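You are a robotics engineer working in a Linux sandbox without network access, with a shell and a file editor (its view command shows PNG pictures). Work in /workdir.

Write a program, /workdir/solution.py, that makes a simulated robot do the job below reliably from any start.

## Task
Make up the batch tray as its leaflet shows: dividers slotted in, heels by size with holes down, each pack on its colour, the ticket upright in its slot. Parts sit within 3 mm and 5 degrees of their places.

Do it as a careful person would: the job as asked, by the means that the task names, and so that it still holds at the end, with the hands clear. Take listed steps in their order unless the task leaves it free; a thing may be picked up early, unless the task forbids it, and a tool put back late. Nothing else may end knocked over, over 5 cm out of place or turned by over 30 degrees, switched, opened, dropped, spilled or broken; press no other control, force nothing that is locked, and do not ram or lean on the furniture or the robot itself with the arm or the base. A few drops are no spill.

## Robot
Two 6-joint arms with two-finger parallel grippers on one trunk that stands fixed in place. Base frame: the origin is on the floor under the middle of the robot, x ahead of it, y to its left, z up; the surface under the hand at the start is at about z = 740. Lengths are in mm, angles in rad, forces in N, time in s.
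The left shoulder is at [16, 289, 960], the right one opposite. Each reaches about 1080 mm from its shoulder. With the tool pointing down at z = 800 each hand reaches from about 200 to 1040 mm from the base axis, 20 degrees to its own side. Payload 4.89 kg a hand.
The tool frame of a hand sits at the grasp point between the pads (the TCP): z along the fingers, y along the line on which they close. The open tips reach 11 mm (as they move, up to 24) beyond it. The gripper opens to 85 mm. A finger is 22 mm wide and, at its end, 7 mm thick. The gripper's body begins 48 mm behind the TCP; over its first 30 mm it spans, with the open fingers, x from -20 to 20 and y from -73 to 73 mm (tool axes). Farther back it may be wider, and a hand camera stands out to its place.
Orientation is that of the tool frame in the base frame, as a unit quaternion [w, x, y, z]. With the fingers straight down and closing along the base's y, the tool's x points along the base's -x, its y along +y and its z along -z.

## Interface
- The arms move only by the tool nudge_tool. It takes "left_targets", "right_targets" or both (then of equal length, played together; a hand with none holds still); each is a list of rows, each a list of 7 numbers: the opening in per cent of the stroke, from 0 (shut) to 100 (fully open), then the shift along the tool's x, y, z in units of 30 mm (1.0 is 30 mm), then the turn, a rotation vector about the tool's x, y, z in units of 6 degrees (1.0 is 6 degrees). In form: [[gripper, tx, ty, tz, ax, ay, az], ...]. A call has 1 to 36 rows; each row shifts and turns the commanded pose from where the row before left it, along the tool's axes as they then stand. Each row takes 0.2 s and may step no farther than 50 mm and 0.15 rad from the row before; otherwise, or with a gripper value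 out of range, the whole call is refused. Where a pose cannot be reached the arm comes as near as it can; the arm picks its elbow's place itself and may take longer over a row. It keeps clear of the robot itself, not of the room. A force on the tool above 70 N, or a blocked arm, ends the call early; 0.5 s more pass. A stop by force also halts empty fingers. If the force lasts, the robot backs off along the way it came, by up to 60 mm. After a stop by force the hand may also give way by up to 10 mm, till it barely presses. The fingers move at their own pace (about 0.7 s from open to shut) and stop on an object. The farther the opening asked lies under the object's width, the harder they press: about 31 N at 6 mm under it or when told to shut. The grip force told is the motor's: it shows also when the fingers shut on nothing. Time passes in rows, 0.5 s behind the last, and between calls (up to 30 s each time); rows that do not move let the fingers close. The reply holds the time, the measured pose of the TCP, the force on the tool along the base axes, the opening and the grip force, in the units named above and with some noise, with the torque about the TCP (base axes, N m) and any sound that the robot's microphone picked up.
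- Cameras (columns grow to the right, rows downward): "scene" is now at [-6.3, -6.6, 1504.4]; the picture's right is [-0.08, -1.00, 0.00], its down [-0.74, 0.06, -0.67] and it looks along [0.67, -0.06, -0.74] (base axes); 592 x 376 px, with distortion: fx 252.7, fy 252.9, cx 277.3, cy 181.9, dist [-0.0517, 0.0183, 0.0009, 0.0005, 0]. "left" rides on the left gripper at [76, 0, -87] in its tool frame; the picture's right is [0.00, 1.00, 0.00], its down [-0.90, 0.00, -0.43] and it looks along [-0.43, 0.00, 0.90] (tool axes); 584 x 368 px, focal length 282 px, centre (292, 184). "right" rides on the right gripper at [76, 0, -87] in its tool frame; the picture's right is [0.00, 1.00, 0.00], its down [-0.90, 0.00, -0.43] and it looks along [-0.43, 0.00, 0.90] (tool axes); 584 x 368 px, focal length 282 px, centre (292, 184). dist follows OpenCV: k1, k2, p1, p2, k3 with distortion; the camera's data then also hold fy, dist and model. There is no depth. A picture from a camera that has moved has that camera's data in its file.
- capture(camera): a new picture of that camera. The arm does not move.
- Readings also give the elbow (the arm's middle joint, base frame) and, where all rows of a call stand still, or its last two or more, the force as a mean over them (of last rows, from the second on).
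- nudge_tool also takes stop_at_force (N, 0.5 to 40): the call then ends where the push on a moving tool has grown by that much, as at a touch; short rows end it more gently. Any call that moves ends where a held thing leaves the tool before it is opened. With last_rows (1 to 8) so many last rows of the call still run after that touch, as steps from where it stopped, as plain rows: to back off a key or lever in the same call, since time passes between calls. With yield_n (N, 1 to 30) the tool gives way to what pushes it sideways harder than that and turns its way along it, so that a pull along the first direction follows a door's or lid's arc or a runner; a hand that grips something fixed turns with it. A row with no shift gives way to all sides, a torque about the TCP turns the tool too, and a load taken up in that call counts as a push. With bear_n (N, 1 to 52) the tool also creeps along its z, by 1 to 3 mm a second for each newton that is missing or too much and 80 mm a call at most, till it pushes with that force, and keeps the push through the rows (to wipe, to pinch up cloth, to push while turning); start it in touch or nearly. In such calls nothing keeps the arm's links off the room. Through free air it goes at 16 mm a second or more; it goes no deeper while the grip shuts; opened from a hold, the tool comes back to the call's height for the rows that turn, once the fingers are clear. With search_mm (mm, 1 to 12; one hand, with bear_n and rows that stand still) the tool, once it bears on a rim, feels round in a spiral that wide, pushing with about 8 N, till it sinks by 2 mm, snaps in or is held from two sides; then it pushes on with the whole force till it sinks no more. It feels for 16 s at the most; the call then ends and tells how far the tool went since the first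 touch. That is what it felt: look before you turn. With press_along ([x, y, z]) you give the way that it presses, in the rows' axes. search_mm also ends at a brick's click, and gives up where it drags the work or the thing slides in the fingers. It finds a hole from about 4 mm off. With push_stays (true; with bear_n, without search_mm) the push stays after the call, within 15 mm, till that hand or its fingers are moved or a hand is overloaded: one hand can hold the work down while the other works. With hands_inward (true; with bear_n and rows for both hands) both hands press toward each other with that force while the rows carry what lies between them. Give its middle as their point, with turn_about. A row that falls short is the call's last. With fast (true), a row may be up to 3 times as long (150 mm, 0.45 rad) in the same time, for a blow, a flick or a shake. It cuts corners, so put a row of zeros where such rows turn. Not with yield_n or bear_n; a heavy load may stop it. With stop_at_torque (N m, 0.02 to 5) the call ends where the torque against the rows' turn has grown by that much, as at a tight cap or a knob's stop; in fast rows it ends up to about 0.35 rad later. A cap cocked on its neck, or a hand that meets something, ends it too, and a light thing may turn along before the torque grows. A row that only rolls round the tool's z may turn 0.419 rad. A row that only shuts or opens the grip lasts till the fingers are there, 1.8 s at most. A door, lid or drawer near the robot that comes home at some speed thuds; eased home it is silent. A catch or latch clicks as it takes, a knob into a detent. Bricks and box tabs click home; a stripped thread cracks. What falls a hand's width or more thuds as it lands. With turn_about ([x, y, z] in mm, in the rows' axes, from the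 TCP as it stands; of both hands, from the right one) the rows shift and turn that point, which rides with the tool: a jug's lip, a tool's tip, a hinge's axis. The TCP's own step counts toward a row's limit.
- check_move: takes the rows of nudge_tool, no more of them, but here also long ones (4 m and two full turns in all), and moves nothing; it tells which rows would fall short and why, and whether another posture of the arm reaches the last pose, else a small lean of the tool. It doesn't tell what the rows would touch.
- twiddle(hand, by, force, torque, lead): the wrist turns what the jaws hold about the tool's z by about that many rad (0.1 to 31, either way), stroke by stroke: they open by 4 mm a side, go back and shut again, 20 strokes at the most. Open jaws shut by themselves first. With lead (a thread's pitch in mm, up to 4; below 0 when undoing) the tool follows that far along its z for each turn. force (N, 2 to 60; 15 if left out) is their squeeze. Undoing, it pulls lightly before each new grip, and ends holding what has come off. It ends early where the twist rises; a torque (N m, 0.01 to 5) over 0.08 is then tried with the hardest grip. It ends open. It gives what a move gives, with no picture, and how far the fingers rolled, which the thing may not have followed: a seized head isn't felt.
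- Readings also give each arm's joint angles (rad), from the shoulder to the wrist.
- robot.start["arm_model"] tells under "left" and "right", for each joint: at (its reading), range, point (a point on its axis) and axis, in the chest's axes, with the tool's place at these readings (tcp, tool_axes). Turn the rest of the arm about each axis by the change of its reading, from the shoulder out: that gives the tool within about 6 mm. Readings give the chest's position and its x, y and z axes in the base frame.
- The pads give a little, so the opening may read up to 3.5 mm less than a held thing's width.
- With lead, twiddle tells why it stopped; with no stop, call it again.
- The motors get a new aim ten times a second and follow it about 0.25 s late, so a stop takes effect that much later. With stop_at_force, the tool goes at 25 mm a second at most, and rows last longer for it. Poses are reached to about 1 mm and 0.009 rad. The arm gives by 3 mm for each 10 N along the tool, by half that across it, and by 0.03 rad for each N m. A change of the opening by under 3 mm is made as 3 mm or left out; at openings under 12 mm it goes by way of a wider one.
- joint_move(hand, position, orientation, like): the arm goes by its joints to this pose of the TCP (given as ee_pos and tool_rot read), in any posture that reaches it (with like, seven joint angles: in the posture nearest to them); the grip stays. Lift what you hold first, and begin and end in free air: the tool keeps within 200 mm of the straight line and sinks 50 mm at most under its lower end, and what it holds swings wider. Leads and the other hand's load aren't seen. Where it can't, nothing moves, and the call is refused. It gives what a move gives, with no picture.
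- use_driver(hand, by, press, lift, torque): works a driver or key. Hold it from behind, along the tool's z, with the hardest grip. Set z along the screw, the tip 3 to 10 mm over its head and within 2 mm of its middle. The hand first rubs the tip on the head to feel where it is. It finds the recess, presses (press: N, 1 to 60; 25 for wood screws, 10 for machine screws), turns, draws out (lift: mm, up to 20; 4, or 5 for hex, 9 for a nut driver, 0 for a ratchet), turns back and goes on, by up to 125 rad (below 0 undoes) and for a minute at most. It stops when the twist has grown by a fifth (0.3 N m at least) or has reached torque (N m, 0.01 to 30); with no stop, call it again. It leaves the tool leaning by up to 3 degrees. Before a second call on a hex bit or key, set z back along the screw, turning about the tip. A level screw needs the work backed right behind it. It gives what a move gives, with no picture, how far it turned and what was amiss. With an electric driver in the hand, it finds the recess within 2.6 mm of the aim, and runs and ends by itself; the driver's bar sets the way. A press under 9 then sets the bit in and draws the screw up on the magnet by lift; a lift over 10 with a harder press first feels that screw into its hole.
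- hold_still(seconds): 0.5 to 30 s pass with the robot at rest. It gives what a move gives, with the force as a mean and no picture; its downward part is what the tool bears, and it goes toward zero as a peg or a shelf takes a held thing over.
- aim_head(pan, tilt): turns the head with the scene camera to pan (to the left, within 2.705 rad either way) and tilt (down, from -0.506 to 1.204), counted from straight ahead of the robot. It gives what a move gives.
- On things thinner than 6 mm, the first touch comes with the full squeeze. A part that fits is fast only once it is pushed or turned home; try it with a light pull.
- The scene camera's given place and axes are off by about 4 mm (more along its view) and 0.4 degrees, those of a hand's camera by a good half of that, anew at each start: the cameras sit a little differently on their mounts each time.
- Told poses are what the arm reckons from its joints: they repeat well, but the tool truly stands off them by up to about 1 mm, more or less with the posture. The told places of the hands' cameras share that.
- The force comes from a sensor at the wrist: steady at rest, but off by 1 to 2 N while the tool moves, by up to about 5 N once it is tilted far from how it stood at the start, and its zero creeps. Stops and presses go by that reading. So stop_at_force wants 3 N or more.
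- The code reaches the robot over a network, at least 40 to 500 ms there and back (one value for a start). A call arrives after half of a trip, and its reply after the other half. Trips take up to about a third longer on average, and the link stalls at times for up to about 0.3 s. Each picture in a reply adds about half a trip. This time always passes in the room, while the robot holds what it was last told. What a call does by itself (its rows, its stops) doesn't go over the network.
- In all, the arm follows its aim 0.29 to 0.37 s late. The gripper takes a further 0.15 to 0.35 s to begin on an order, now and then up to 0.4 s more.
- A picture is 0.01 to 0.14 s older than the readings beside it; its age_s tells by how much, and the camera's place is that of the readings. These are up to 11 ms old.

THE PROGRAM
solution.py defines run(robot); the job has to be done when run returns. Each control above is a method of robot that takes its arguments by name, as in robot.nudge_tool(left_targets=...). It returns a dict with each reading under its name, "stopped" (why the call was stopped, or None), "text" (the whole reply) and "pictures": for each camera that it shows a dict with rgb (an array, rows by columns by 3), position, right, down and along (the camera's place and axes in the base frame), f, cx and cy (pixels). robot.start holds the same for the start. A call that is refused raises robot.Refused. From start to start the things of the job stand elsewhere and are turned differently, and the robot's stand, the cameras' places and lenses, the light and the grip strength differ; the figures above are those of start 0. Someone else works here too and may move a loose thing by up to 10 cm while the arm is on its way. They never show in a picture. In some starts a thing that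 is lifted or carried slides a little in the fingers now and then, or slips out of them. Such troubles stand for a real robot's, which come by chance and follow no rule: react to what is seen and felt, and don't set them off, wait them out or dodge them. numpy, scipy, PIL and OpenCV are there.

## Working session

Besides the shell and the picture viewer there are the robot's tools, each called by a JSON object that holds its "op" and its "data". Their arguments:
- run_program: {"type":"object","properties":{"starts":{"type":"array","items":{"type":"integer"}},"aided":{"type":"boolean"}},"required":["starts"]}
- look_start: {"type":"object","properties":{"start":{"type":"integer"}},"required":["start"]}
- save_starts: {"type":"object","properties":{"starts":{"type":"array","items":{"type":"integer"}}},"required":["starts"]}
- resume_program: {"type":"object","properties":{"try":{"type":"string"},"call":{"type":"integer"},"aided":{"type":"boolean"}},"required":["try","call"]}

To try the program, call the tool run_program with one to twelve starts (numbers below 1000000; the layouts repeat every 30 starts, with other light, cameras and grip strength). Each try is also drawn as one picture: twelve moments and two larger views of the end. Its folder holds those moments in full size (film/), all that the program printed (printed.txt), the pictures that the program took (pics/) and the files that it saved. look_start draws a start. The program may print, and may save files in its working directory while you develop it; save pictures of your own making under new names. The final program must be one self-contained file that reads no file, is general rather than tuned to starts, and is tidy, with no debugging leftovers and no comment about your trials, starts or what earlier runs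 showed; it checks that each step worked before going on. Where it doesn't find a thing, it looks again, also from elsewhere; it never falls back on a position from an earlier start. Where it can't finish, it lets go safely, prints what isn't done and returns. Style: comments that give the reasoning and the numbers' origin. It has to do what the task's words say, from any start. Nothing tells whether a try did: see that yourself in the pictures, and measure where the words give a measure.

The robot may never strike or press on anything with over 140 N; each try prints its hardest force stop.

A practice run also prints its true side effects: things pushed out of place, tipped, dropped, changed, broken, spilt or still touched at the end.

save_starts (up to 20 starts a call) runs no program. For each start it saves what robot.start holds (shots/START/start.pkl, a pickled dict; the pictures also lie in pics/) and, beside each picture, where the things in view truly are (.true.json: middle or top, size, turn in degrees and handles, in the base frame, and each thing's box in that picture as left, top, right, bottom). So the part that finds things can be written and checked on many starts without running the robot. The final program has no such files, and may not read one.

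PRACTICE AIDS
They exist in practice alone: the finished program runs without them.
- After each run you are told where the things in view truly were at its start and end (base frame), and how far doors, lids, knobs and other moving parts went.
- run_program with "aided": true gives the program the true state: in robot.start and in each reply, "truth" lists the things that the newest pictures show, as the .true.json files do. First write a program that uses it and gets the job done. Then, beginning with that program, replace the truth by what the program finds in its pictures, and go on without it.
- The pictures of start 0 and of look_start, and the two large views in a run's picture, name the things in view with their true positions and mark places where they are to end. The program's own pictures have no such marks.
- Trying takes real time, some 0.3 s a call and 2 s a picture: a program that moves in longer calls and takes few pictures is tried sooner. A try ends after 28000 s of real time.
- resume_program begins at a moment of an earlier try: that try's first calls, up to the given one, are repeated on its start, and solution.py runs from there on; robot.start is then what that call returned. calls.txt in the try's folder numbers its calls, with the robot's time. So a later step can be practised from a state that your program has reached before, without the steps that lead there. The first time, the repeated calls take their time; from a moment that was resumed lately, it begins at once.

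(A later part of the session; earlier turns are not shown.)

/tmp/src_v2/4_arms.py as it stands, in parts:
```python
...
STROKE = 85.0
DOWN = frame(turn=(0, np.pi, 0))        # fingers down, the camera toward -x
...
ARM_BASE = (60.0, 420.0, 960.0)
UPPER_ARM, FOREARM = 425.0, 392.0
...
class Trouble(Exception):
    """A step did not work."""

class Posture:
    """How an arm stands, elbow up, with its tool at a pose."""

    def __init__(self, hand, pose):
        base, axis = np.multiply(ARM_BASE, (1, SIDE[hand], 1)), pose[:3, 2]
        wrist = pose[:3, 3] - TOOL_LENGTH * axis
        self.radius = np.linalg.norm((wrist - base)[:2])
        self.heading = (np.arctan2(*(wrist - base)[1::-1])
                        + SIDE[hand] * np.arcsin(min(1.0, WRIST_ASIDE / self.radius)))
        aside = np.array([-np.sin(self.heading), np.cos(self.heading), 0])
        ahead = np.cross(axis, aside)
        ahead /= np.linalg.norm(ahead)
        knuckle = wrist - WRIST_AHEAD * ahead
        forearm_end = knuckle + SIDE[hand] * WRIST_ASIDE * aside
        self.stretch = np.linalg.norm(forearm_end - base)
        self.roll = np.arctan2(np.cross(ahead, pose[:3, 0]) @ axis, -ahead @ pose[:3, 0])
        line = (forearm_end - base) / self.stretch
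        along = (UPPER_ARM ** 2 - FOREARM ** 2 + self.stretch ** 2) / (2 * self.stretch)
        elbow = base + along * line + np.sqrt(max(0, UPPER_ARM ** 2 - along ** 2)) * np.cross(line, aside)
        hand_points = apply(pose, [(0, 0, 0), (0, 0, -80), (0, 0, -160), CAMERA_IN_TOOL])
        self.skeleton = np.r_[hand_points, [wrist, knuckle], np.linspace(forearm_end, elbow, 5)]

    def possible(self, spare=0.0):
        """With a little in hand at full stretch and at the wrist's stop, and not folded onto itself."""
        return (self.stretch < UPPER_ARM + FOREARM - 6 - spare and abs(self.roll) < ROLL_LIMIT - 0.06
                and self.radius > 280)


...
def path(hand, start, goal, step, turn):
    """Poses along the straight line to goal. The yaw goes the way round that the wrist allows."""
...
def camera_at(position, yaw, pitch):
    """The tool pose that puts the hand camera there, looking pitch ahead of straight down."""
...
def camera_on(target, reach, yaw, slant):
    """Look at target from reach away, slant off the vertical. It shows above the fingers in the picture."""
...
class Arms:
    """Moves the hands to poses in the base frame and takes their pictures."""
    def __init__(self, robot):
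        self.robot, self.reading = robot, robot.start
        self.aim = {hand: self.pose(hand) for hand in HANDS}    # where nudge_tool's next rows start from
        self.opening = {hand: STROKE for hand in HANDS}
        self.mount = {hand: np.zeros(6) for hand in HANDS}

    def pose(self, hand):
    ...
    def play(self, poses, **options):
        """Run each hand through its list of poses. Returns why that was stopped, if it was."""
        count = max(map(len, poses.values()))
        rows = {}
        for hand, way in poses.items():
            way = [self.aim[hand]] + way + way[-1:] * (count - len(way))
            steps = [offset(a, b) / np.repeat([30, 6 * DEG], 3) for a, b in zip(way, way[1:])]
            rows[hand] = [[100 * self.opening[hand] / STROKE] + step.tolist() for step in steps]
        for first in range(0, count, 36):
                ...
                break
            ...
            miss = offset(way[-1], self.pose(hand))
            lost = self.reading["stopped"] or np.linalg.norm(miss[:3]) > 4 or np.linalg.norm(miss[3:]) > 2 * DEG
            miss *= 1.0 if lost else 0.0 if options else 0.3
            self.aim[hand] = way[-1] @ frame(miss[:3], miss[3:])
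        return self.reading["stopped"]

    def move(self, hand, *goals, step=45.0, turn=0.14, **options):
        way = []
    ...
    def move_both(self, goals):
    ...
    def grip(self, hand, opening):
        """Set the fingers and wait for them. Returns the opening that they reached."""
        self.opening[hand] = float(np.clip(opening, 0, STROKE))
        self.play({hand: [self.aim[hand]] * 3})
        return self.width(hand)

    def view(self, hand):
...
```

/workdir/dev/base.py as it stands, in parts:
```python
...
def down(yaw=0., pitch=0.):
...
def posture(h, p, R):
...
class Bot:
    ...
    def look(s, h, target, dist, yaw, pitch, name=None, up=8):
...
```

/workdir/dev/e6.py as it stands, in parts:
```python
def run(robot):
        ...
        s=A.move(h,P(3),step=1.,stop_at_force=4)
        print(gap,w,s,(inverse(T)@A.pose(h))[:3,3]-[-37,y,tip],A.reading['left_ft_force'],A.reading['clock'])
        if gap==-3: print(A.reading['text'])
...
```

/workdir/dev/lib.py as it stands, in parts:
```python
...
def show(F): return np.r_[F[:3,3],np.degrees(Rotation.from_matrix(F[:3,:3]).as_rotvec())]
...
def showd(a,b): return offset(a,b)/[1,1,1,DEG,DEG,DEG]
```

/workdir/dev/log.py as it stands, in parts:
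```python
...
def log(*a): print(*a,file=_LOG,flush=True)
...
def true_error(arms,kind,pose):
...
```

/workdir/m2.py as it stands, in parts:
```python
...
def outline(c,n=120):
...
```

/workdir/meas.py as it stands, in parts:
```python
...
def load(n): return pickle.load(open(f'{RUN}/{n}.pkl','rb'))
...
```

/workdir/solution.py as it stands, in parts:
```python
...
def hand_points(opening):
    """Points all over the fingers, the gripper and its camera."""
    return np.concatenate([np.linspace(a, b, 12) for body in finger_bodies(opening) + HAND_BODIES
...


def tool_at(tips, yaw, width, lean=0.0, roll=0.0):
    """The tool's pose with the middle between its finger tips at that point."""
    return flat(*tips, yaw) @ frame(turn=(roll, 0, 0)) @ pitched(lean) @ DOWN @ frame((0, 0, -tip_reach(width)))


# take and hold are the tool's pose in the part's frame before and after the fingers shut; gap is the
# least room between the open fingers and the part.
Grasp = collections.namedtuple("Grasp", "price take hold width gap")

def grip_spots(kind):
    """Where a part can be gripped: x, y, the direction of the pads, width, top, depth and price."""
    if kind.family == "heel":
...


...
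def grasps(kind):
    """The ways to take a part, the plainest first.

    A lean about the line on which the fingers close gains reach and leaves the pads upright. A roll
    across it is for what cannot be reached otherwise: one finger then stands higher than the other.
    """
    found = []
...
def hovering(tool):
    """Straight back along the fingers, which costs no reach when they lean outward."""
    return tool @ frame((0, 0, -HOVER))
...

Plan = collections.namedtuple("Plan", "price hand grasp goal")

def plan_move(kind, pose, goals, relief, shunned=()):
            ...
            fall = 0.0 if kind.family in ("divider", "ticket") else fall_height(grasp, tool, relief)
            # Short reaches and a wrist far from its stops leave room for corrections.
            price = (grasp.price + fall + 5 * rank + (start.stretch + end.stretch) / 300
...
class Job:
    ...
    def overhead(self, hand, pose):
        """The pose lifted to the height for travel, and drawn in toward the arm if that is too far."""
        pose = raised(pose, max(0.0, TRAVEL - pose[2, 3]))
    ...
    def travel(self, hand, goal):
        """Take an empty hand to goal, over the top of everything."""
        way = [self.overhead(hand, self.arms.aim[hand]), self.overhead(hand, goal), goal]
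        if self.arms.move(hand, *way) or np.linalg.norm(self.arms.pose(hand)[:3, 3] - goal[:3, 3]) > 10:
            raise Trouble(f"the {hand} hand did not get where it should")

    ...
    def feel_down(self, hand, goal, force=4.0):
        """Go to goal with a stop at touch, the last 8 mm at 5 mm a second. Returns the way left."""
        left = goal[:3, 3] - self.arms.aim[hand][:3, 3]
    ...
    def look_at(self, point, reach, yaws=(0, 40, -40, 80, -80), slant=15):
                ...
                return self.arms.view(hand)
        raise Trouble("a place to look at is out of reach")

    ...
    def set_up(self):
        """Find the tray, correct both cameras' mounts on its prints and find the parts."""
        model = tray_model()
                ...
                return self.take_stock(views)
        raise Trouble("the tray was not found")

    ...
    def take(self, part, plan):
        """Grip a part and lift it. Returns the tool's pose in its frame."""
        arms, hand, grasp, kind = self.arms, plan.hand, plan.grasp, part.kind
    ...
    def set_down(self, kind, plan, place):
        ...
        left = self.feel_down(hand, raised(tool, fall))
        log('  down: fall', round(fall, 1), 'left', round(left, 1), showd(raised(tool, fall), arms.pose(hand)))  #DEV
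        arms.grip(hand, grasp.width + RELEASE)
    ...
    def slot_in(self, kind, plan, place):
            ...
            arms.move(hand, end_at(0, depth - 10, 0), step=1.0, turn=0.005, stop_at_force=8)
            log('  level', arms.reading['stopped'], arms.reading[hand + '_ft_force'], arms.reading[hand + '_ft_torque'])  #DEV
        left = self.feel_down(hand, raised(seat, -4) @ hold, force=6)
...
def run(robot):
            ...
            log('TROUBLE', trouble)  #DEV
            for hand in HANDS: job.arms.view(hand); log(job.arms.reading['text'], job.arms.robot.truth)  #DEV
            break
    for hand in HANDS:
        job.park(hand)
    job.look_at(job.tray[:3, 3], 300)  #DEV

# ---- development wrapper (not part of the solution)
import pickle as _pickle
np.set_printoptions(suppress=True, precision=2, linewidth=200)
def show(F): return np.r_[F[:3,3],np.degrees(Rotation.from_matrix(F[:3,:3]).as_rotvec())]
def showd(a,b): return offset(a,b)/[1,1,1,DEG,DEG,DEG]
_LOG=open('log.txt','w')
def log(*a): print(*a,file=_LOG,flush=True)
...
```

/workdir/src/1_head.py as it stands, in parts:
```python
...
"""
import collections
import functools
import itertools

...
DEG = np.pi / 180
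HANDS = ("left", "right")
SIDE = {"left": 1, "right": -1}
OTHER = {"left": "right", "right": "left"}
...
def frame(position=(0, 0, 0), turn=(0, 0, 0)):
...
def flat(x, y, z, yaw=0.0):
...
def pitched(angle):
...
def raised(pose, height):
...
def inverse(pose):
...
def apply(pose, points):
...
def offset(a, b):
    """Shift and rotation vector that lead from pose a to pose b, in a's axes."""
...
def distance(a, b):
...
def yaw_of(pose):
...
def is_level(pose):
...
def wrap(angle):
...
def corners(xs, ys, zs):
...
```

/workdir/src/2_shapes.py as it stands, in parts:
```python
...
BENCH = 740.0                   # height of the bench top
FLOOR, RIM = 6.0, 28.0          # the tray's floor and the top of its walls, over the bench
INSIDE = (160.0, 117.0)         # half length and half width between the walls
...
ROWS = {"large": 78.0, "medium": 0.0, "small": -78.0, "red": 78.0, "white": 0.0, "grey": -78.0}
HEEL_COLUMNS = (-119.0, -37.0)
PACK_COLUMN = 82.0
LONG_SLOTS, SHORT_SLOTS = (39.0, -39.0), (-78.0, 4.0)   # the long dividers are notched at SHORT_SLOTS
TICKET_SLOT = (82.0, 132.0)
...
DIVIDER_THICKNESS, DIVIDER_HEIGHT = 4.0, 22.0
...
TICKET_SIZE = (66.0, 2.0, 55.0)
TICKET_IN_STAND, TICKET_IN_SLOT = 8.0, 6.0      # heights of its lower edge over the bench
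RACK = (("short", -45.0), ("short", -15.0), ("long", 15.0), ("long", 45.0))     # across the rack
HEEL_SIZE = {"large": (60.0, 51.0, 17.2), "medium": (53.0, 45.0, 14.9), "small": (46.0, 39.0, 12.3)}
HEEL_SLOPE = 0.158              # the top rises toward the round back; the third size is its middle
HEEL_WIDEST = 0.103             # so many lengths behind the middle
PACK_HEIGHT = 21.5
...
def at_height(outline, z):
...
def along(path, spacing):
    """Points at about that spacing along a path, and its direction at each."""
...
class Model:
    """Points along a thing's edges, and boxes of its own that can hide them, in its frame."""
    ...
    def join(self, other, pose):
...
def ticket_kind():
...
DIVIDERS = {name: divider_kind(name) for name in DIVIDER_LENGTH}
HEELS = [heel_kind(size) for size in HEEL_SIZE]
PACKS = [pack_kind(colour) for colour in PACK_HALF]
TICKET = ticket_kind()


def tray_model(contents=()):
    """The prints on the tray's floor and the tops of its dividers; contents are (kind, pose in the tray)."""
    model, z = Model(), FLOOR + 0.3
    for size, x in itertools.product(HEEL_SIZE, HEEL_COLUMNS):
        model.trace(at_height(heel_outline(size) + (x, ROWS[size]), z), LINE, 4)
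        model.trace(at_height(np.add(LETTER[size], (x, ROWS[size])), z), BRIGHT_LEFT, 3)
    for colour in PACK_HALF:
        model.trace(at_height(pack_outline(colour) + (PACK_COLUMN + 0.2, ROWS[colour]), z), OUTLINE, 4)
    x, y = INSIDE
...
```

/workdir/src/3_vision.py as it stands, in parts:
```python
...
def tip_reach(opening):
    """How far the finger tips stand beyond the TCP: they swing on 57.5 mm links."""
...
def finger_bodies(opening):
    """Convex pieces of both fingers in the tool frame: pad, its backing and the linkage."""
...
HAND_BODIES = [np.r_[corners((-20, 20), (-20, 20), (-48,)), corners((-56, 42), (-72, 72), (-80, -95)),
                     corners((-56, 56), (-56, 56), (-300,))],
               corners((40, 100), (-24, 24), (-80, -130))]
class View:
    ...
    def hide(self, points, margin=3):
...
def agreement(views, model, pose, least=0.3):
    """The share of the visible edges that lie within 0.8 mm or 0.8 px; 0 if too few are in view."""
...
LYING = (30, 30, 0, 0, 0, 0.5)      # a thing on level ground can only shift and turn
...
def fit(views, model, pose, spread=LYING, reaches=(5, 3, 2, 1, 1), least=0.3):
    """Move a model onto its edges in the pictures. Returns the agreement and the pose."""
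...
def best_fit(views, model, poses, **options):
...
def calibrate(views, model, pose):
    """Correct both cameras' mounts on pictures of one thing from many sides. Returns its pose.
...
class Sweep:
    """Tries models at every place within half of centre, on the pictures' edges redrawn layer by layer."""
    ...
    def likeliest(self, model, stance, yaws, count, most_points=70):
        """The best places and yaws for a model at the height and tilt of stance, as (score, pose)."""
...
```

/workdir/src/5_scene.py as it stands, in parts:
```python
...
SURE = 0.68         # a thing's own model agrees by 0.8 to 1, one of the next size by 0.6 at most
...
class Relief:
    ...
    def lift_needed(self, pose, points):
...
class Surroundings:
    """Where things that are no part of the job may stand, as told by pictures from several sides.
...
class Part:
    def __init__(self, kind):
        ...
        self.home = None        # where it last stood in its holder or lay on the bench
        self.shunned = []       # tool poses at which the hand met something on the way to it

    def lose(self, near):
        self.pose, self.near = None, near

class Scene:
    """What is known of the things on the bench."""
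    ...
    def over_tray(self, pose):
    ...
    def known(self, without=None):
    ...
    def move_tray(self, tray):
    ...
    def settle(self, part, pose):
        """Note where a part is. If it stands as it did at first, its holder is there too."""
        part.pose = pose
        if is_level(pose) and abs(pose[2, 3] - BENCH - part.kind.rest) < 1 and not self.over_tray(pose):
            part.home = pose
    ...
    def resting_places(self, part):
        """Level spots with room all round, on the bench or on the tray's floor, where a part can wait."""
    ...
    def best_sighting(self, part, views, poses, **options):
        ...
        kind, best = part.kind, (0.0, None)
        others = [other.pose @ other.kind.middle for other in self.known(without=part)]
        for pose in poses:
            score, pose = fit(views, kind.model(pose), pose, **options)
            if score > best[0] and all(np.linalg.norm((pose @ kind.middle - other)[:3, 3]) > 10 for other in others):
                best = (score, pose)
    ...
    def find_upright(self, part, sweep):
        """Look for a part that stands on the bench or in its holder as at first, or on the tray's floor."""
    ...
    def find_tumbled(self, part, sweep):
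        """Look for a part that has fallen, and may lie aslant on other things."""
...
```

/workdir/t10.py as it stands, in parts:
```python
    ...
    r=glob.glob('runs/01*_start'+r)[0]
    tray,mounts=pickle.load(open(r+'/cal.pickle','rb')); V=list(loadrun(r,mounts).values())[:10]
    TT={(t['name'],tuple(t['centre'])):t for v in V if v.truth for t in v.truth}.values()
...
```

```bash
cd /workdir; cat > src/6_plan.py <<'E'

# --------------------------------------------------------------------------------- planning

HOVER = 75.0        # from this far over its grasp a part lies in the middle of the hand's picture
RELEASE = 2.0       # the fingers open this much beyond a part's width to let it go
MOST_FALL = 9.0     # where the fingers do not fit beside a heel or pack, it may be let go this far up
MOST_SLANT = 55 * DEG       # beyond this the gripper's body comes down to the bench
RELAY_POINT = (580.0, 0.0, 930.0)       # between the arms, 160 mm over the tray
RELAY_GAP = 55.0    # along a divider that both hands hold; their linkages are 40 mm wide


@functools.cache
def hand_points(opening):
    """Points all over the fingers, the gripper and its camera."""
    return np.concatenate([np.linspace(a, b, 12) for body in finger_bodies(opening) + HAND_BODIES
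                           for a, b in itertools.combinations(body, 2)])


def tool_at(tips, yaw, width, lean=0.0, roll=0.0):
    """The tool's pose with the middle between its finger tips at that point."""
    return flat(*tips, yaw) @ frame(turn=(roll, 0, 0)) @ pitched(lean) @ DOWN @ frame((0, 0, -tip_reach(width)))


def hovering(tool):
    """Straight back along the fingers, which costs no reach when they lean outward."""
    return tool @ frame((0, 0, -HOVER))


# take and hold are the tool's pose in the part's frame before and after the fingers shut; gap is the
# least room between the open fingers and the part.
Grasp = collections.namedtuple("Grasp", "price take hold width gap")
Plan = collections.namedtuple("Plan", "price hand grasp goal")
Relay = collections.namedtuple("Relay", "price hand grasp goal onward")


def by_price(options):
    return sorted(options, key=lambda option: option[0])


def pack_section(kind, x):
    """Middle, direction and width of a pack's arc at x."""
    ring = along(np.r_[kind.outline, kind.outline[:1]], 0.25)[0]
    yaw = -np.arcsin(x / 125.0)     # the radius of its middle line
    on_line = ring[np.abs(apply(inverse(flat(x, 0, 0, yaw)), at_height(ring, 0))[:, 0]) < 0.3]
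    near, far = on_line[on_line[:, 1].argmin()], on_line[on_line[:, 1].argmax()]
    return *(near + far) / 2, yaw, np.linalg.norm(far - near)


def grip_spots(kind):
    """Where a part can be gripped: x, y, the direction of the pads, width, top, depth and price."""
    if kind.family == "heel":
        length, width, height = HEEL_SIZE[kind.name]
        x = HEEL_WIDEST * length - 2        # the straight flanks lie in front of the widest place
        # A heel is widest at its top, so 7 mm of it are enough, and the fingers stay out of its cell.
        return [(x, 0, 0, width, height + HEEL_SLOPE * x, 7, 0),
                (0, 0, np.pi / 2, length, height - HEEL_SLOPE * length / 2, 5, 8)]
    if kind.family == "pack":
        return [(*pack_section(kind, x), PACK_HEIGHT, 9, abs(x) / 2) for x in (0, -28, 28)]
    if kind.family == "divider":
        # Clear of the notches, and of the long dividers that a short one crosses.
        xs = (-12, 22, -46, 56) if kind.name == "long" else (0, -16, 16, -64, 64)
        return [(x, 0, 0, DIVIDER_THICKNESS, DIVIDER_HEIGHT, 15, abs(x - xs[0]) / 4) for x in xs]
    return [(x, 0, 0, TICKET_SIZE[1], TICKET_SIZE[2], 16, abs(x) / 5) for x in (0, -18, 18)]


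@functools.cache
def grasps(kind):
    """The ways to take a part, the plainest first.

    A lean about the line on which the fingers close gains reach and leaves the pads upright. A roll
    across it is for what cannot be reached otherwise: one finger then stands higher than the other.
    """
    found = []
    rolls = [0] if kind.family == "divider" else range(-20, 21, 4)
    for spot, flip, lean, roll in itertools.product(grip_spots(kind), (0, np.pi), range(-42, 43, 7), rolls):
        x, y, yaw, width, top, depth, price = spot
        price += abs(lean) / 3 + abs(roll) * 2
        lean, roll = lean * DEG, roll * DEG
        step = width / 2 * np.sin(abs(roll))
        z = max(top - depth - step, 1 + 11 * np.sin(abs(lean)) + step + 7 * np.sin(abs(roll)))
        if kind is TICKET:
            # The pads tip the ticket to their own slant, over the edge of its stand's 30 mm foot.
            hold = tool_at((x, y, z), yaw + flip, width, lean)
            edge = frame((0, -15 * np.sign(roll), -kind.rest))
            take = edge @ frame(turn=(roll, 0, 0)) @ inverse(edge) @ hold
            found.append(Grasp(price, take, hold, width, 8 + (top + kind.rest) * np.sin(abs(roll))))
        elif z + step < top - 3.5:
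            hold = tool_at((x, y, z), yaw + flip, width, lean, roll)
            found.append(Grasp(price, hold, hold, width, 3 + step))
    return by_price(found)


def edge_grasps(kind, side):
    """The ways to take a divider by its two long edges when its side +y or -y is up."""
    lying, found = kind.middle @ frame(turn=(-side * np.pi / 2, 0, 0)), []
    xs = np.linspace(-0.7, 0.7, 15) * kind.half_length
    for x, flip, lean, beyond in itertools.product(xs, (0, np.pi), (0, -12, 12, -24, 24), (3, -0.3, -1.3)):
        z = -DIVIDER_THICKNESS / 2 - beyond + 11 * np.sin(abs(lean) * DEG)
        hold = lying @ tool_at((x, 0, z), flip, DIVIDER_HEIGHT, lean * DEG)
        found.append(Grasp(abs(x) / 15 + abs(lean) / 2 + 2 * (3 - beyond), hold, hold, DIVIDER_HEIGHT, 2.5))
    return by_price(found)


def presses(kind):
    """The ways to set both finger tips on a part's top, as far apart as it allows, to slide it."""
    if kind.family == "heel":
        _, width, height = HEEL_SIZE[kind.name]
        top, yaw, opening = frame((0, 0, height), (0, -np.arctan(HEEL_SLOPE), 0)), 0, width - 20
    else:
        top, yaw, opening = frame((0, 0, PACK_HEIGHT)), np.pi / 2, 66
    found = []
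    for flip, lean in itertools.product((0, np.pi), range(-42, 43, 7)):
        # A leaning finger touches with one edge of its tip.
        edge = frame((11 * np.sign(lean), 0, 0))
        hold = top @ tool_at((0, 0, 0), yaw + flip, opening, lean * DEG) @ edge
        found.append(Grasp(abs(lean) / 3, hold, hold, opening, 0))
    return by_price(found)


class Planner:
    """Chooses hand and grasp for one part among the things as they now stand. Prices are about in mm of error risked."""

    def __init__(self, scene, part):
        self.scene, self.part, self.kind = scene, part, part.kind
        self.relief = scene.relief(without=part)

    def fits(self, tool, opening):
        return self.relief.lift_needed(tool, hand_points(round(opening))) <= 0.5

    def opening(self, grasp, tool):
        """The widest opening, up to 6 mm a side more than needed, from which the fingers shut on the part alone."""
        widths = [grasp.width + 1] + [min(STROKE, grasp.width + 2 * (grasp.gap + spare)) for spare in (0, 2, 4, 6)]
        free = list(itertools.takewhile(lambda width: self.fits(tool, width), widths))
        return free[-1] if len(free) > 1 else None

    def fall(self, grasp, tool):
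        return max(0.0, self.relief.lift_needed(tool, hand_points(round(grasp.width + RELEASE))))

    def risk(self, tool, opening):
        """The price of perhaps meeting a strange thing, or whatever stopped the hand before."""
        doubt = self.scene.surroundings.doubt(tool, hand_points(round(opening))[::3])
        misses = [offset(tool, shunned) / np.repeat([15, 15 * DEG], 3) for shunned in self.part.shunned]
        return 100 * np.sqrt(doubt) + sum(30 * np.exp(-miss @ miss) for miss in misses)

    @staticmethod
    def strain(hand, *tools, spare=0.0):
        """Short reaches and a wrist far from its stops leave room for corrections."""
        price = 0.0
        for tool in tools:
            if tool[2, 2] > -np.cos(MOST_SLANT) or not (posture := Posture(hand, tool)).possible(spare):
                return np.inf
            price = max(price, posture.stretch / 300 + abs(posture.roll) / 2)
        return price

    def price_to_take(self, hand, grasp, pose):
        tool = pose @ grasp.take
        price = grasp.price + self.strain(hand, tool, hovering(tool))
        opening = self.opening(grasp, tool) if price < np.inf else None
        return price + self.risk(tool, opening) if opening else np.inf

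    def price_to_put(self, hand, grasp, goal):
        tool = goal @ grasp.hold
        price = self.strain(hand, tool, raised(tool, RIM + clearance(self.kind)), spare=4)
        if price < np.inf:
            fall = self.fall(grasp, tool)
            most = MOST_FALL if self.kind.family in ("heel", "pack") else 0.5
            price += fall + self.risk(tool, grasp.width) if fall <= most else np.inf
        return price

    def onward(self, hand, grasp, goals, paid=0.0, limit=np.inf):
        """The cheapest of goals, a list of (price, pose), for a hand that holds the part; None if none is under limit."""
        best = None
        for price, goal in by_price(goals):
            if paid + price >= limit:
                break
            price += paid + self.price_to_put(hand, grasp, goal)
            if price < limit:
                best, limit = Plan(price, hand, grasp, goal), price
        return best

    def move(self, goals):
        """The cheapest way for one hand to take the part to one of goals, or None."""
        best, limit = None, np.inf
        for grasp, hand in itertools.product(grasps(self.kind), HANDS):
            if grasp.price < limit:
                best = self.onward(hand, grasp, goals, self.price_to_take(hand, grasp, self.part.pose), limit) or best
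                limit = best.price if best else limit
        return best

    def stopovers(self, goals):
        """The resting places from which one hand can go on to one of goals, with the price of that."""
        ways = (self.onward(hand, grasp, goals) for grasp, hand in itertools.product(grasps(self.kind), HANDS))
        ways = list(itertools.islice(filter(None, ways), 16))
        places = [(min((way.price + self.price_to_take(way.hand, way.grasp, place) for way in ways), default=np.inf), place)
                  for place in self.scene.resting_places(self.part)]
        return [place for place in places if place[0] < np.inf]

    def relay(self, goals):
        """For a divider on its side: one hand takes it by its edges, and the other from that one by its faces.

        A quarter turn would lay one hand on the bench. So each hand turns by an eighth, to its own side.
        """
        side, best, limit = np.sign(self.part.pose[2, 1]), None, np.inf
        for hand, yaw in itertools.product(HANDS, (0, -25, 25)):
            way_round = 0 if side == SIDE[hand] else 180
            station = (flat(*RELAY_POINT, (way_round + yaw) * DEG) @ frame(turn=(side * np.pi / 4, 0, 0))
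                       @ inverse(self.kind.middle))
            seconds = [self.onward(OTHER[hand], grasp, goals, grasp.price + self.strain(
                OTHER[hand], station @ grasp.hold, hovering(station @ grasp.hold))) for grasp in grasps(self.kind)]
            seconds = by_price(filter(None, seconds))
            for grasp in edge_grasps(self.kind, side):
                second = next((plan for plan in seconds
                               if abs(plan.grasp.hold[0, 3] - grasp.hold[0, 3]) >= RELAY_GAP), None)
                if second and grasp.price + second.price < limit:
                    price = (second.price + abs(yaw) / 10 + self.strain(hand, station @ grasp.hold)
                             + self.price_to_take(hand, grasp, self.part.pose))
                    if price < limit:
                        best, limit = Relay(price, hand, grasp, station, second), price
        return best

    def slide(self, goal):
        """The cheapest way to slide the part to goal under the finger tips, or None."""
        plans = []
        for press, hand in itertools.product(presses(self.kind), HANDS):
            start, end = self.part.pose @ press.hold, goal @ press.hold
            price = press.price + self.strain(hand, start, hovering(start), end, spare=4)
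            if price < np.inf and self.fits(start, press.width) and self.fits(end, press.width):
                plans.append(Plan(price + self.risk(start, press.width), hand, press, goal))
        return min(plans, key=lambda plan: plan.price, default=None)


def clearance(kind):
    """How far over other things a part is carried: it may sink by 6 mm and swing by 5 degrees in the fingers."""
    return 8 + 0.1 * kind.half_length
E
cat > src/7_job.py <<'E'

# -------------------------------------------------------------------------------------- job

WORK_AREA = ((750.0, 0.0), (400.0, 660.0))      # middle and half size of the bench within reach
TRAVEL = BENCH + 140.0      # an empty hand at this height is over everything on the bench
PARKED = {hand: flat(450, 520 * SIDE[hand], 1100) @ DOWN for hand in HANDS}
NEAR_ENOUGH = (2.0, 3.3 * DEG)      # two thirds of what is allowed; the rest is for the error of sight
MOST_TRIES = 10


class Job:
    def __init__(self, robot):
        self.arms, self.scene = Arms(robot), None
        self.tray_lost = False

    # ---- getting about

    @staticmethod
    def overhead(hand, pose):
        """The pose lifted to the height for travel, and drawn in toward the arm if that is too far."""
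        pose = raised(pose, max(0.0, TRAVEL - pose[2, 3]))
        inward = np.r_[np.multiply(ARM_BASE, (1, SIDE[hand], 1))[:2] - pose[:2, 3], 0]
        while Posture(hand, pose).stretch > UPPER_ARM + FOREARM - 6:
            pose = frame(0.005 * inward) @ pose
        return pose

    def travel(self, hand, goal):
        """Take an empty hand to goal, over the top of everything."""
        way = [self.overhead(hand, self.arms.aim[hand]), self.overhead(hand, goal), goal]
        if self.arms.move(hand, *way) or np.linalg.norm(self.arms.pose(hand)[:3, 3] - goal[:3, 3]) > 10:
            raise Trouble(f"the {hand} hand did not get where it should")

    def park(self, hand):
        if np.linalg.norm(self.arms.aim[hand][:3, 3] - PARKED[hand][:3, 3]) > 10:
            self.travel(hand, PARKED[hand])

    def feel(self, hand, goal, force=4.0):
        """Go to goal with a stop at touch, the last 8 mm at 5 mm a second. Returns the way left."""
        left = goal[:3, 3] - self.arms.aim[hand][:3, 3]
        near = frame(-8 * left / max(np.linalg.norm(left), 8)) @ goal
        way = path(hand, self.arms.aim[hand], near, 4.0, 0.03) + path(hand, near, goal, 1.0, 0.01)
        self.arms.play({hand: way}, stop_at_force=force)
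        return float(np.linalg.norm(goal[:3, 3] - self.arms.pose(hand)[:3, 3]))

    def withdraw(self, hand):
        """Draw the fingers back along themselves, and open them wide once they are out of the cells."""
        tool = self.arms.aim[hand]
        self.arms.move(hand, tool @ frame((0, 0, -24)), step=8.0)
        self.arms.opening[hand] = STROKE
        self.arms.move(hand, tool @ frame((0, 0, -34)), hovering(tool))

    # ---- looking

    def overview(self, shift=0.0):
        """Six pictures from 430 mm up that take in the bench; shift moves them for a second opinion."""
        views = []
        for x, y, yaw, pitch in ((740, 250, 0, 27), (840, 480, -90, 10), (570, 370, 0, 12)):
            goals = {hand: camera_at((x - abs(shift) / 2, (y + shift) * SIDE[hand], 1170), yaw * SIDE[hand] * DEG, pitch * DEG)
                     for hand in HANDS}
            if min(self.arms.aim[hand][2, 3] for hand in HANDS) < 1000:      # under the leaflets' tops
                for hand in HANDS:
                    self.park(hand)
            self.arms.move_both(goals)
            views += [self.arms.view(hand) for hand in HANDS]
        return views

    def look_round(self, point, reach, turn=0):
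        """Pictures of a point from three sides, by the hand that gets there best."""
        poses = {}
        for hand in HANDS:
            poses[hand] = []
            for side in (-1, 0, 1):
                options = [(abs(swing - 75) / 10 + (slant - 22) / 4, camera_on(point, reach, (side * swing + turn) * DEG, slant * DEG))
                           for swing in (75, 50, 25) for slant in (22, 32, 42)]
                poses[hand] += by_price(option for option in options if Posture(hand, option[1]).possible())[:1]
        hand = min(HANDS, key=lambda hand: sum(price - 100 for price, _ in poses[hand]) - SIDE[hand] * point[1] / 1000)
        if not poses[hand]:
            raise Trouble("a place to look at is out of reach")
        self.park(OTHER[hand])
        self.arms.opening[hand] = STROKE
        views = []
        for _, pose in poses[hand]:
            self.travel(hand, pose)
            views.append(self.arms.view(hand))
        return views

    @staticmethod
    def sweep_for_tray(views, model, centre, half):
        sweep = Sweep(views, centre, half, np.hypot(*INSIDE), cell=4.0)
        found = sweep.likeliest(model, frame((0, 0, BENCH)), np.arange(0, 360, 4) * DEG, count=4, most_points=400)
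        return best_fit(views, model, [pose for _, pose in found], reaches=(10, 8, 5, 3, 2, 1), least=0.1)

    def set_up(self):
        """Find the tray, correct both cameras' mounts on its prints and find the parts."""
        model = tray_model()
        for shift in (0, -70, 70):
            views, close = self.overview(shift), []
            _, tray = self.sweep_for_tray(views, model, *WORK_AREA)
            for hand in ("right", "left"):
                self.park(OTHER[hand])
                # Turned and slanted differently, so that a mount's shifts and turns can be told apart.
                for yaw, slant in ((-80, 20), (0, 25), (80, 5)):
                    pose = camera_on(tray[:3, 3], 275, yaw * DEG * SIDE[hand], slant * DEG)
                    if Posture(hand, pose).possible():
                        self.travel(hand, pose)
                        close.append(self.arms.view(hand))
            tray, mounts = calibrate(views + close, model, tray)
            scores = [agreement([view], model, tray) for view in close]
            log('tray', show(tray), mounts, np.array(scores)); _pickle.dump((tray, mounts), open('cal.pickle', 'wb'))  #DEV
            if len(scores) >= 4 and min(scores) > 0.35:
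                self.scene, self.arms.mount = Scene(tray), mounts
                return self.take_stock(views, close)
        raise Trouble("the tray was not found")

    def take_stock(self, views, close):
        scene, rack = self.scene, Model()
        for name, y in RACK:
            rack.join(DIVIDERS[name].upright, flat(0, y, 0))
        found = Sweep(views + close, *WORK_AREA, 210, cell=3.0).likeliest(
            rack, frame((0, 0, BENCH + DIVIDERS["long"].rest)), np.arange(0, 360, 2) * DEG, count=5, most_points=250)
        score, pose = best_fit(views + close, rack, [pose for _, pose in found], reaches=(8, 5, 3, 2, 1))
        log('rack', score, show(pose))  #DEV
        if score > 0.5:
            scene.rack = raised(pose, BENCH - pose[2, 3])
            for name, y in RACK[::-1]:
                part = next(part for part in scene.parts if part.kind is DIVIDERS[name] and part.pose is None)
                scene.settle(part, pose @ flat(0, y, 0))
        sweep = Sweep(views + close, *WORK_AREA, max(kind.half_length for kind in PACKS) + 8)
        for part in scene.parts:
            if part.kind.family != "divider":
                score, pose = scene.find_upright(part, sweep)
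                log(' ', part.kind, round(score, 2), show(pose)[[0, 1, 5]] if score else None)  #DEV
                # From so far up, a drawing on a leaflet can pass for a part, so doubtful ones get a closer look.
                if score > SURE + 0.1:
                    scene.settle(part, pose)
                elif score:
                    part.lose(pose[:3, 3])
        for part in scene.parts:
            if part.pose is None:
                self.find(part)
        tray = apply(scene.tray, corners((-168, 168), (-125, 140), (0, RIM)))
        scene.surroundings = Surroundings(views, [tray] + [apply(part.pose, part.kind.body) for part in scene.parts])

    def follow_tray(self, views):
        """Correct the tray's place on pictures that show some of it. Returns False if it is not where it was."""
        scene = self.scene
        score, tray = fit(views, scene.tray_model(), scene.tray, spread=(3, 3, 0, 0, 0, 0.003 * len(views) ** 2), least=0.02)
        log('  tray', round(score, 2), showd(scene.tray, tray)[[0, 1, 5]])  #DEV
        self.tray_lost = score < 0.45
        if not self.tray_lost:
            scene.move_tray(tray)
        return not self.tray_lost

    def find_tray(self):
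        scene = self.scene
        for turn in (0, 20, -20):
            views = self.look_round(scene.tray[:3, 3], 360, turn)
            score, tray = self.sweep_for_tray(views, scene.tray_model(), scene.tray[:2, 3], 130)
            if score > 0.45:
                scene.move_tray(tray)
                self.tray_lost = False
                return
        raise Trouble("the tray is no longer to be seen")

    def sight(self, part, views, centre, half):
        sweep = Sweep(views, centre, half, part.kind.half_length + 45, cell=2.0 if np.max(half) < 200 else 3.0)
        upright = self.scene.find_upright(part, sweep)
        log('  upright', part.kind, round(upright[0], 2), show(upright[1]) if upright[0] else None)  #DEV
        if upright[0] > SURE + 0.15:
            return upright
        tumbled = self.scene.find_tumbled(part, sweep)
        log('  tumbled', round(tumbled[0], 2), show(tumbled[1]) if tumbled[0] else None)  #DEV
        # With three more ways to move, a tumbled model always fits a little better.
        return tumbled if tumbled[0] > upright[0] + 0.07 else upright

    def find(self, part):
        """Look for a part round where it was last, and then all over the bench."""
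        kind, near = part.kind, part.near
        for shift in (0, -70, 70, None):
            if near is not None:
                point = np.r_[near[:2], BENCH + 20]
                # Far enough off to take in the part after a move or a fall of 130 mm.
                score, pose = self.sight(part, self.look_round(point, 260 + 0.7 * kind.half_length, (shift or 0) / 5), point[:2], 130)
                if score > SURE:
                    log('  found', true_error(self.arms, kind, pose))  #DEV
                    return self.scene.settle(part, pose)
                part.ruled_out.append(point)
            if shift is not None:
                score, pose = self.sight(part, self.overview(shift), *WORK_AREA)
                near = (pose @ kind.middle)[:3, 3] if score else None
        raise Trouble(f"the {kind} was not found")

    def check(self, part, hand, expected):
        """Measure a part on a picture from right over it. Trouble if it is not about there."""
        kind, view = part.kind, self.arms.view(hand)
        spread = ((2, 2, 2, 0.02, 0.005, 0.005) if not is_level(expected) else
                  (3, 30, 0, 0, 0, 0.02) if kind.family == "divider" else LYING)
        score, pose = fit([view], kind.model(expected), expected, spread=spread, least=0.15)
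        log('  look', round(score, 2), showd(expected, pose)[[0, 1, 5]], true_error(self.arms, kind, pose))  #DEV
        if score < 0.55:
            part.lose((expected @ kind.middle)[:3, 3])
            raise Trouble(f"the {kind} is not where it should be")
        part.pose = pose
        if self.scene.over_tray(pose):
            self.follow_tray([view])
        self.scene.settle(part, pose)

    # ---- taking a part

    def hover_over(self, part, plan):
        """Bring the hand over a part and look once more. Returns the tool's pose for the grasp."""
        self.park(OTHER[plan.hand])
        self.arms.opening[plan.hand] = STROKE
        self.travel(plan.hand, hovering(part.pose @ plan.grasp.take))
        self.check(part, plan.hand, part.pose)
        return part.pose @ plan.grasp.take

    def approach(self, hand, tool, opening):
        """Set the fingers, which takes three rows, and go down to 40 mm before tool."""
        self.arms.opening[hand] = opening
        self.arms.move(hand, *3 * [hovering(tool)], tool @ frame((0, 0, -40)))

    def take(self, part, plan):
        """Grip a part and lift it."""
        arms, hand, grasp, kind = self.arms, plan.hand, plan.grasp, part.kind
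        tool = self.hover_over(part, plan)
        pose, opening = part.pose, Planner(self.scene, part).opening(grasp, tool)
        if opening is None:
            raise Trouble(f"there is no room for the fingers at the {kind}")
        self.approach(hand, tool, opening)
        part.lose((pose @ kind.middle)[:3, 3])
        left = self.feel(hand, tool)
        if left > 3 or not arms.shut_on(hand, grasp.width):
            log('  failed', left, arms.width(hand), arms.reading[hand + '_ft_force'])  #DEV
            part.shunned.append(tool)
            arms.grip(hand, opening)
            self.withdraw(hand)
            raise Trouble(f"the fingers did not get hold of the {kind}")
        log('  grip', arms.width(hand), 'of', round(grasp.width, 1), 'opening', round(opening), arms.reading[hand + '_ft_force'])  #DEV
        # Straight up, but the ticket has to leave its stand along its own upright.
        way_out = (arms.aim[hand] @ inverse(grasp.hold))[:3, 2] if kind is TICKET else np.array([0, 0, 1])
        arms.move(hand, frame(20 * way_out) @ arms.aim[hand], step=6.0)

    def carry(self, part, hand, grasp, end):
        """Carry a part to the tool pose end, no higher than what is in the way asks for."""
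        start, relief, surroundings = self.arms.aim[hand], self.scene.relief(), self.scene.surroundings
        body = apply(inverse(grasp.hold), part.kind.body)
        whole = np.r_[body, hand_points(round(grasp.width))[::5]]
        level = raised(start, max(0.0, end[2, 3] - start[2, 3]))
        way = [level] + path(hand, level, end, 10.0, 0.035)
        # What the pictures leave in doubt at either end has been dared already.
        dared = max(surroundings.doubt(pose, whole) for pose in (start, end))
        lifts = [max(clearance(part.kind) + relief.lift_needed(pose, whole),
                     next((lift for lift in range(0, 120, 20) if surroundings.doubt(raised(pose, lift), whole) <= dared), 120))
                 for pose in way]
        way = [raised(pose, lift) for pose, lift in zip(way, ndimage.maximum_filter1d(lifts, 7))]
        log('  carry lifts', np.round(ndimage.maximum_filter1d(lifts, 7)[::3]).astype(int))  #DEV
        if self.arms.move(hand, *way[:-1:3], way[-1], step=33.0, turn=0.11):
            raise Trouble(f"the {part.kind} met something on its way")

    def hand_over(self, part, relay):
        arms, first, second = self.arms, relay.hand, relay.onward
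        self.carry(part, first, relay.grasp, relay.goal @ relay.grasp.hold)
        tool = arms.pose(first) @ inverse(relay.grasp.hold) @ second.grasp.hold
        arms.opening[second.hand] = 30.0
        self.travel(second.hand, tool @ frame((0, 0, -100)))
        arms.move(second.hand, tool @ frame((0, 0, -30)))
        met = self.feel(second.hand, tool) > 3
        log('  relay', met, showd(tool, arms.pose(second.hand)))  #DEV
        if met or not arms.shut_on(second.hand, second.grasp.width):
            arms.grip(second.hand, 30.0)
            self.withdraw(second.hand)
            raise Trouble(f"the {part.kind} could not be handed over")
        arms.let_go(first, 12.0)
        self.withdraw(first)
        self.park(first)

    # ---- putting it down

    def slot_in(self, hand, kind, hold, seat):
        """Bring a divider down to 6 mm over its seat, which is corrected by touch and returned.

        It has 1.2 mm of play between the walls. So one end goes in first, is pushed to its wall,
        and the other then swings down about the place where it touches.
        """
        arms, half, depth = self.arms, kind.half_length, RIM - FLOOR
        slope = 30 / (2 * half)     # keeps the other end over the rim even if it has swung in the fingers

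        def tilted(back, inside, slope):
            return seat @ frame((half - back, 0, depth), (0, slope, 0)) @ frame((-half, 0, -inside)) @ hold

        arms.move(hand, tilted(2.2, -12, slope), step=6.0, turn=0.03)
        left = self.feel(hand, tilted(2.2, 16, slope))
        log('  end in', round(left, 1), arms.reading[hand + '_ft_force'])  #DEV
        if left > 6:
            return None
        arms.move(hand, tilted(-2.5, 16, slope), step=0.6, stop_at_force=3)
        wall = offset(tilted(0, 16, slope) @ inverse(hold), arms.aim[hand] @ inverse(hold))[0]
        log('  at wall', bool(arms.reading['stopped']), round(wall, 1), arms.reading[hand + '_ft_force'])  #DEV
        seat = seat @ frame((wall - 0.7, 0, 0))
        arms.move(hand, tilted(0, 16, 0), step=1.5, turn=0.01, stop_at_force=8)
        log('  level', arms.reading['stopped'], arms.reading[hand + '_ft_force'], arms.reading[hand + '_ft_torque'])  #DEV
        return seat

    def lower(self, part, plan):
        """Carry a held part to its goal and down. Returns its pose, or None if it does not get there."""
        arms, scene, hand, grasp, kind = self.arms, self.scene, plan.hand, plan.grasp, part.kind
        goal = plan.goal
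        self.carry(part, hand, grasp, raised(goal, BENCH + RIM + clearance(kind) - goal[2, 3]) @ grasp.hold)
        if scene.over_tray(goal):
            place, view = inverse(scene.tray) @ goal, arms.view(hand)
            view.hide(apply(arms.pose(hand) @ inverse(grasp.hold), kind.body), margin=8)
            log('  held', true_error(arms, kind, arms.pose(hand) @ inverse(grasp.hold)))  #DEV
            if not self.follow_tray([view]):
                return None
            goal = scene.tray @ place
        tool = goal @ grasp.hold
        if kind.family == "divider" and any(near_enough(scene.tray @ place, goal) for place in PLACES[kind]):
            seat = self.slot_in(hand, kind, grasp.hold, goal)
            tool = None if seat is None else seat @ grasp.hold
        else:
            arms.move(hand, raised(tool, arms.aim[hand][2, 3] - tool[2, 3]), step=10.0)
        if tool is None:
            arrived = False
        elif kind.family in ("heel", "pack"):
            fall = Planner(scene, part).fall(grasp, tool)
            left = self.feel(hand, raised(tool, fall))
            log('  down: fall', round(fall, 1), 'left', round(left, 1))  #DEV
            arrived = left + fall < 13      # it may have sunk in the fingers, but on a divider it would stop 22 mm up
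        else:
            left = self.feel(hand, raised(tool, -4), force=6)
            log('  seated', round(left, 1), arms.reading[hand + '_ft_force'])  #DEV
            arrived = left < 6.5 or not scene.over_tray(goal)
        if arrived:
            return goal
        arms.move(hand, raised(arms.aim[hand], RIM), step=6.0)
        return None

    def deliver(self, part, plan):
        """Put a held part down. One that does not go in has slid in the fingers: it is put aside to be gripped anew."""
        pose = self.lower(part, plan)
        if pose is None:
            aside = [(0, part.home)] if part.home is not None else []
            aside += [(20 + distance(place, plan.goal) / 50, place) for place in self.scene.resting_places(part)
                      if not (self.tray_lost and self.scene.over_tray(place))]
            plan = Planner(self.scene, part).onward(plan.hand, plan.grasp, aside)
            pose = self.lower(part, plan) if plan else None
            if pose is None:
                raise Trouble(f"the {part.kind} could not be put down")
            print(f"The {part.kind} did not go in and is put aside.")
        self.arms.let_go(plan.hand, RELEASE if part.kind.family in ("heel", "pack") else 14.0)
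        self.withdraw(plan.hand)
        self.check(part, plan.hand, pose)

    def slide(self, part, plan):
        """Slide a part to its goal under both finger tips, whose rubber holds it better than wood does."""
        arms, hand = self.arms, plan.hand
        place = inverse(self.scene.tray) @ plan.goal
        tool = self.hover_over(part, plan)
        goal = self.scene.tray @ place
        self.approach(hand, tool, plan.grasp.width)
        arms.move(hand, raised(tool, 12))
        left = self.feel(hand, raised(tool, -4), force=3.0)
        start = arms.aim[hand]
        end = goal @ inverse(part.pose) @ start
        arms.move(hand, start, start, end, end, step=1.5, turn=0.02, bear_n=4)
        log('  slide: left', round(left, 1), showd(end, arms.pose(hand)), arms.reading[hand + '_ft_force'])  #DEV
        arms.move(hand, raised(arms.aim[hand], 10), step=4.0)
        self.withdraw(hand)
        self.check(part, hand, goal)

    # ---- the steps

    def advance(self, part, places, attempt):
        """Do whatever brings a part nearer to one of its places."""
        kind, planner = part.kind, Planner(self.scene, part)
        goals = [(0, self.scene.tray @ place) for place in places]
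        goal = goals[0][1]
        log(f'{kind} t={self.arms.reading["clock"]} try {attempt} at', show(part.pose), 'off', showd(goal, part.pose))  #DEV
        in_its_cell = distance(part.pose, goal) < 25 and abs(wrap(yaw_of(part.pose) - yaw_of(goal))) < 30 * DEG
        # A slide is the gentler correction; where two have not done it, the part is lifted out again.
        if kind.family in ("heel", "pack") and is_level(part.pose) and in_its_cell and attempt % 4 != 3:
            if plan := planner.slide(goal):
                return self.slide(part, plan)
        plan = planner.move(goals)
        if not plan or plan.price > 25:
            stopovers = [(price + 10, place) for price, place in planner.stopovers(goals)]
            options = [plan, planner.move(stopovers)]
            if kind.family == "divider" and kind.model(part.pose) is not kind.upright:
                options.append(planner.relay(goals + [(20, part.home)] + stopovers))
            plan = min(filter(None, options), key=lambda plan: plan.price, default=None)
        if not plan:
            raise Trouble(f"there is no way to take the {kind}")
        log(f'  plan {type(plan).__name__} {plan.hand} price {plan.price:.1f} grasp {plan.grasp.price:.1f} to', show(inverse(self.scene.tray) @ plan.goal)[[0, 1, 2, 5]])  #DEV
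        self.take(part, plan)
        if isinstance(plan, Relay):
            self.hand_over(part, plan)
            plan = plan.onward
        self.deliver(part, plan)

    def free_hands(self, part):
        """After trouble: set down whatever is still held, and note where to look for it."""
        for hand in HANDS:
            if self.arms.load[hand]:
                with contextlib.suppress(Dropped):
                    self.feel(hand, raised(self.arms.aim[hand], BENCH - self.arms.aim[hand][2, 3]))
                part.lose(self.arms.pose(hand)[:3, 3])
                self.arms.let_go(hand, 8.0)
                self.withdraw(hand)

    def in_place(self, part, places):
        return part.pose is not None and any(near_enough(self.scene.tray @ place, part.pose) for place in places)

    def bring(self, part, places):
        """Work at a part until it is seen in one of places, which are given in the tray's frame."""
        for attempt in range(MOST_TRIES + 1):
            if self.tray_lost:
                self.find_tray()
            if part.pose is None:
                self.find(part)
            if self.in_place(part, places):
                log('  DONE', part.kind, showd(self.scene.tray @ places[0], part.pose)[[0, 1, 5]])  #DEV
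                return
            if attempt < MOST_TRIES:
                try:
                    self.advance(part, places, attempt)
                except Trouble as trouble:
                    print(f"Trying again, as {trouble}.")
                    log('TROUBLE', trouble)  #DEV
                    if isinstance(trouble, Dropped):
                        part.lose(trouble.point)
                    self.free_hands(part)
        raise Trouble(f"the {part.kind} would not go into its place")

    def steps(self):
        """The leaflet's order: each part with its places. A plate that is the same at both ends has two."""
        steps = []
        for kind, places in PLACES.items():
            parts = [part for part in self.scene.parts if part.kind is kind]
            if kind.family == "heel":       # either heel of a pair may go into either cell
                def price(part, place):
                    plan = Planner(self.scene, part).move([(0, self.scene.tray @ place)])
                    return plan.price if plan else 100
                parts = min(parts, parts[::-1], key=lambda parts: sum(map(price, parts, places)))
            share = len(places) // len(parts)
            steps += [(part, places[share * index:share * (index + 1)]) for index, part in enumerate(parts)]
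        return steps


def near_enough(place, pose):
    miss = offset(place, pose)
    return np.linalg.norm(miss[:3]) < NEAR_ENOUGH[0] and np.linalg.norm(miss[3:]) < NEAR_ENOUGH[1]


def run(robot):
    job = Job(robot)
    try:
        job.set_up()
        for part, places in job.steps():
            job.bring(part, places)
    except Trouble as trouble:
        print(trouble)
        log('FAILED', trouble)  #DEV
    for hand in HANDS:
        job.park(hand)
    log('END', job.arms.reading['clock'])  #DEV
E
python3 - <<'E'
p='/workdir/src/2_shapes.py'; s=open(p).read()
s=s.replace('''TICKET = ticket_kind()
''','''TICKET = ticket_kind()

# The places in the tray's frame, in the leaflet's order. A plate that is the same at both ends may stand either way round.
PLACES = {
    DIVIDERS["long"]: [flat(0, y, FLOOR) for y in LONG_SLOTS],
    DIVIDERS["short"]: [flat(x, 0, FLOOR, way * np.pi / 2) for x in SHORT_SLOTS for way in (1, -1)],
    **{kind: [flat(x, ROWS[kind.name], FLOOR) for x in HEEL_COLUMNS] for kind in HEELS},
    **{kind: [flat(PACK_COLUMN, ROWS[kind.name], FLOOR)] for kind in PACKS},
    TICKET: [flat(*TICKET_SLOT, TICKET_IN_SLOT, yaw) for yaw in (0, np.pi)],
}
''')
open(p,'w').write(s)
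p='/workdir/src/1_head.py'; s=open(p).read()
s=s.replace("import collections\n","import collections\nimport contextlib\n")
open(p,'w').write(s)
p='/workdir/src/5_scene.py'; s=open(p).read()
s=s.replace('''way to it

''','''way to it
        self.ruled_out = []     # points round which it was looked for in vain

''')
s=s.replace('''        part.pose = pose
        if is_level''','''        part.pose, part.ruled_out = pose, []
        if is_level''')
s=s.replace('''        others = [other.pose @ other.kind.middle for other in self.known(without=part)]
''','''        taken = [(other.pose @ other.kind.middle)[:2, 3] for other in self.known(without=part)]
        taken += [point[:2] for point in part.ruled_out]
''').replace('''all(np.linalg.norm((pose @ kind.middle - other)[:3, 3]) > 10 for other in others)''','''all(np.linalg.norm((pose @ kind.middle)[:2, 3] - point) > 10 for point in taken)''')
open(p,'w').write(s)
p='/workdir/src/4_arms.py'; s=open(p).read()
s=s.replace('''class Posture:''','''class Dropped(Trouble):
    def __init__(self, point):
        super().__init__("the part has left the fingers")
        self.point = point


class Posture:''')
s=s.replace('''        self.mount = {hand: np.zeros(6) for hand in HANDS}
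''','''        self.load = {hand: None for hand in HANDS}      # the width of what a hand holds
        self.mount = {hand: np.zeros(6) for hand in HANDS}
''')
s=s.replace('''            lost = self.reading["stopped"] or np.linalg.norm(miss[:3]) > 4 or np.linalg.norm(miss[3:]) > 2 * DEG
''','''            lost = (self.reading["stopped"] or "bear_n" in options
                    or np.linalg.norm(miss[:3]) > 4 or np.linalg.norm(miss[3:]) > 2 * DEG)
''')
s=s.replace('''        return self.reading["stopped"]

    def move(''','''        for hand in HANDS:
            if self.load[hand] and not self.grips(hand, self.load[hand]):
                self.load[hand] = None
                raise Dropped(self.pose(hand)[:3, 3])
        return self.reading["stopped"]

    def grips(self, hand, width):
        """Empty fingers go on to the opening asked, 7 mm under the width; on a thing they stop at most 3.5 mm under it."""
        stop = self.reading["stopped"] or ""
        return max(0.7, width - 5) < self.width(hand) < width + 3 and not ("left the tool" in stop and f"{hand} hand" in stop)

    def move(''')
s=s.replace('''        """Set the fingers and wait for them. Returns the opening that they reached."""
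        self.opening[hand] = float(np.clip(opening, 0, STROKE))
        self.play({hand: [self.aim[hand]] * 3})
        return self.width(hand)
''','''        """Set the fingers and wait for them."""
        self.opening[hand] = float(np.clip(opening, 0, STROKE))
        self.play({hand: [self.aim[hand]] * 3})

    def shut_on(self, hand, width):
        """Grip a thing of that width with the full squeeze. Returns whether it is there."""
        self.grip(hand, width - 7)
        if self.grips(hand, width):
            self.load[hand] = self.width(hand)
        return bool(self.load[hand])

    def let_go(self, hand, margin):
        width, self.load[hand] = self.load[hand] or self.width(hand), None
        self.grip(hand, width + margin)
''')
open(p,'w').write(s)
E
./build.sh
```

```text
1723 solution.py
```

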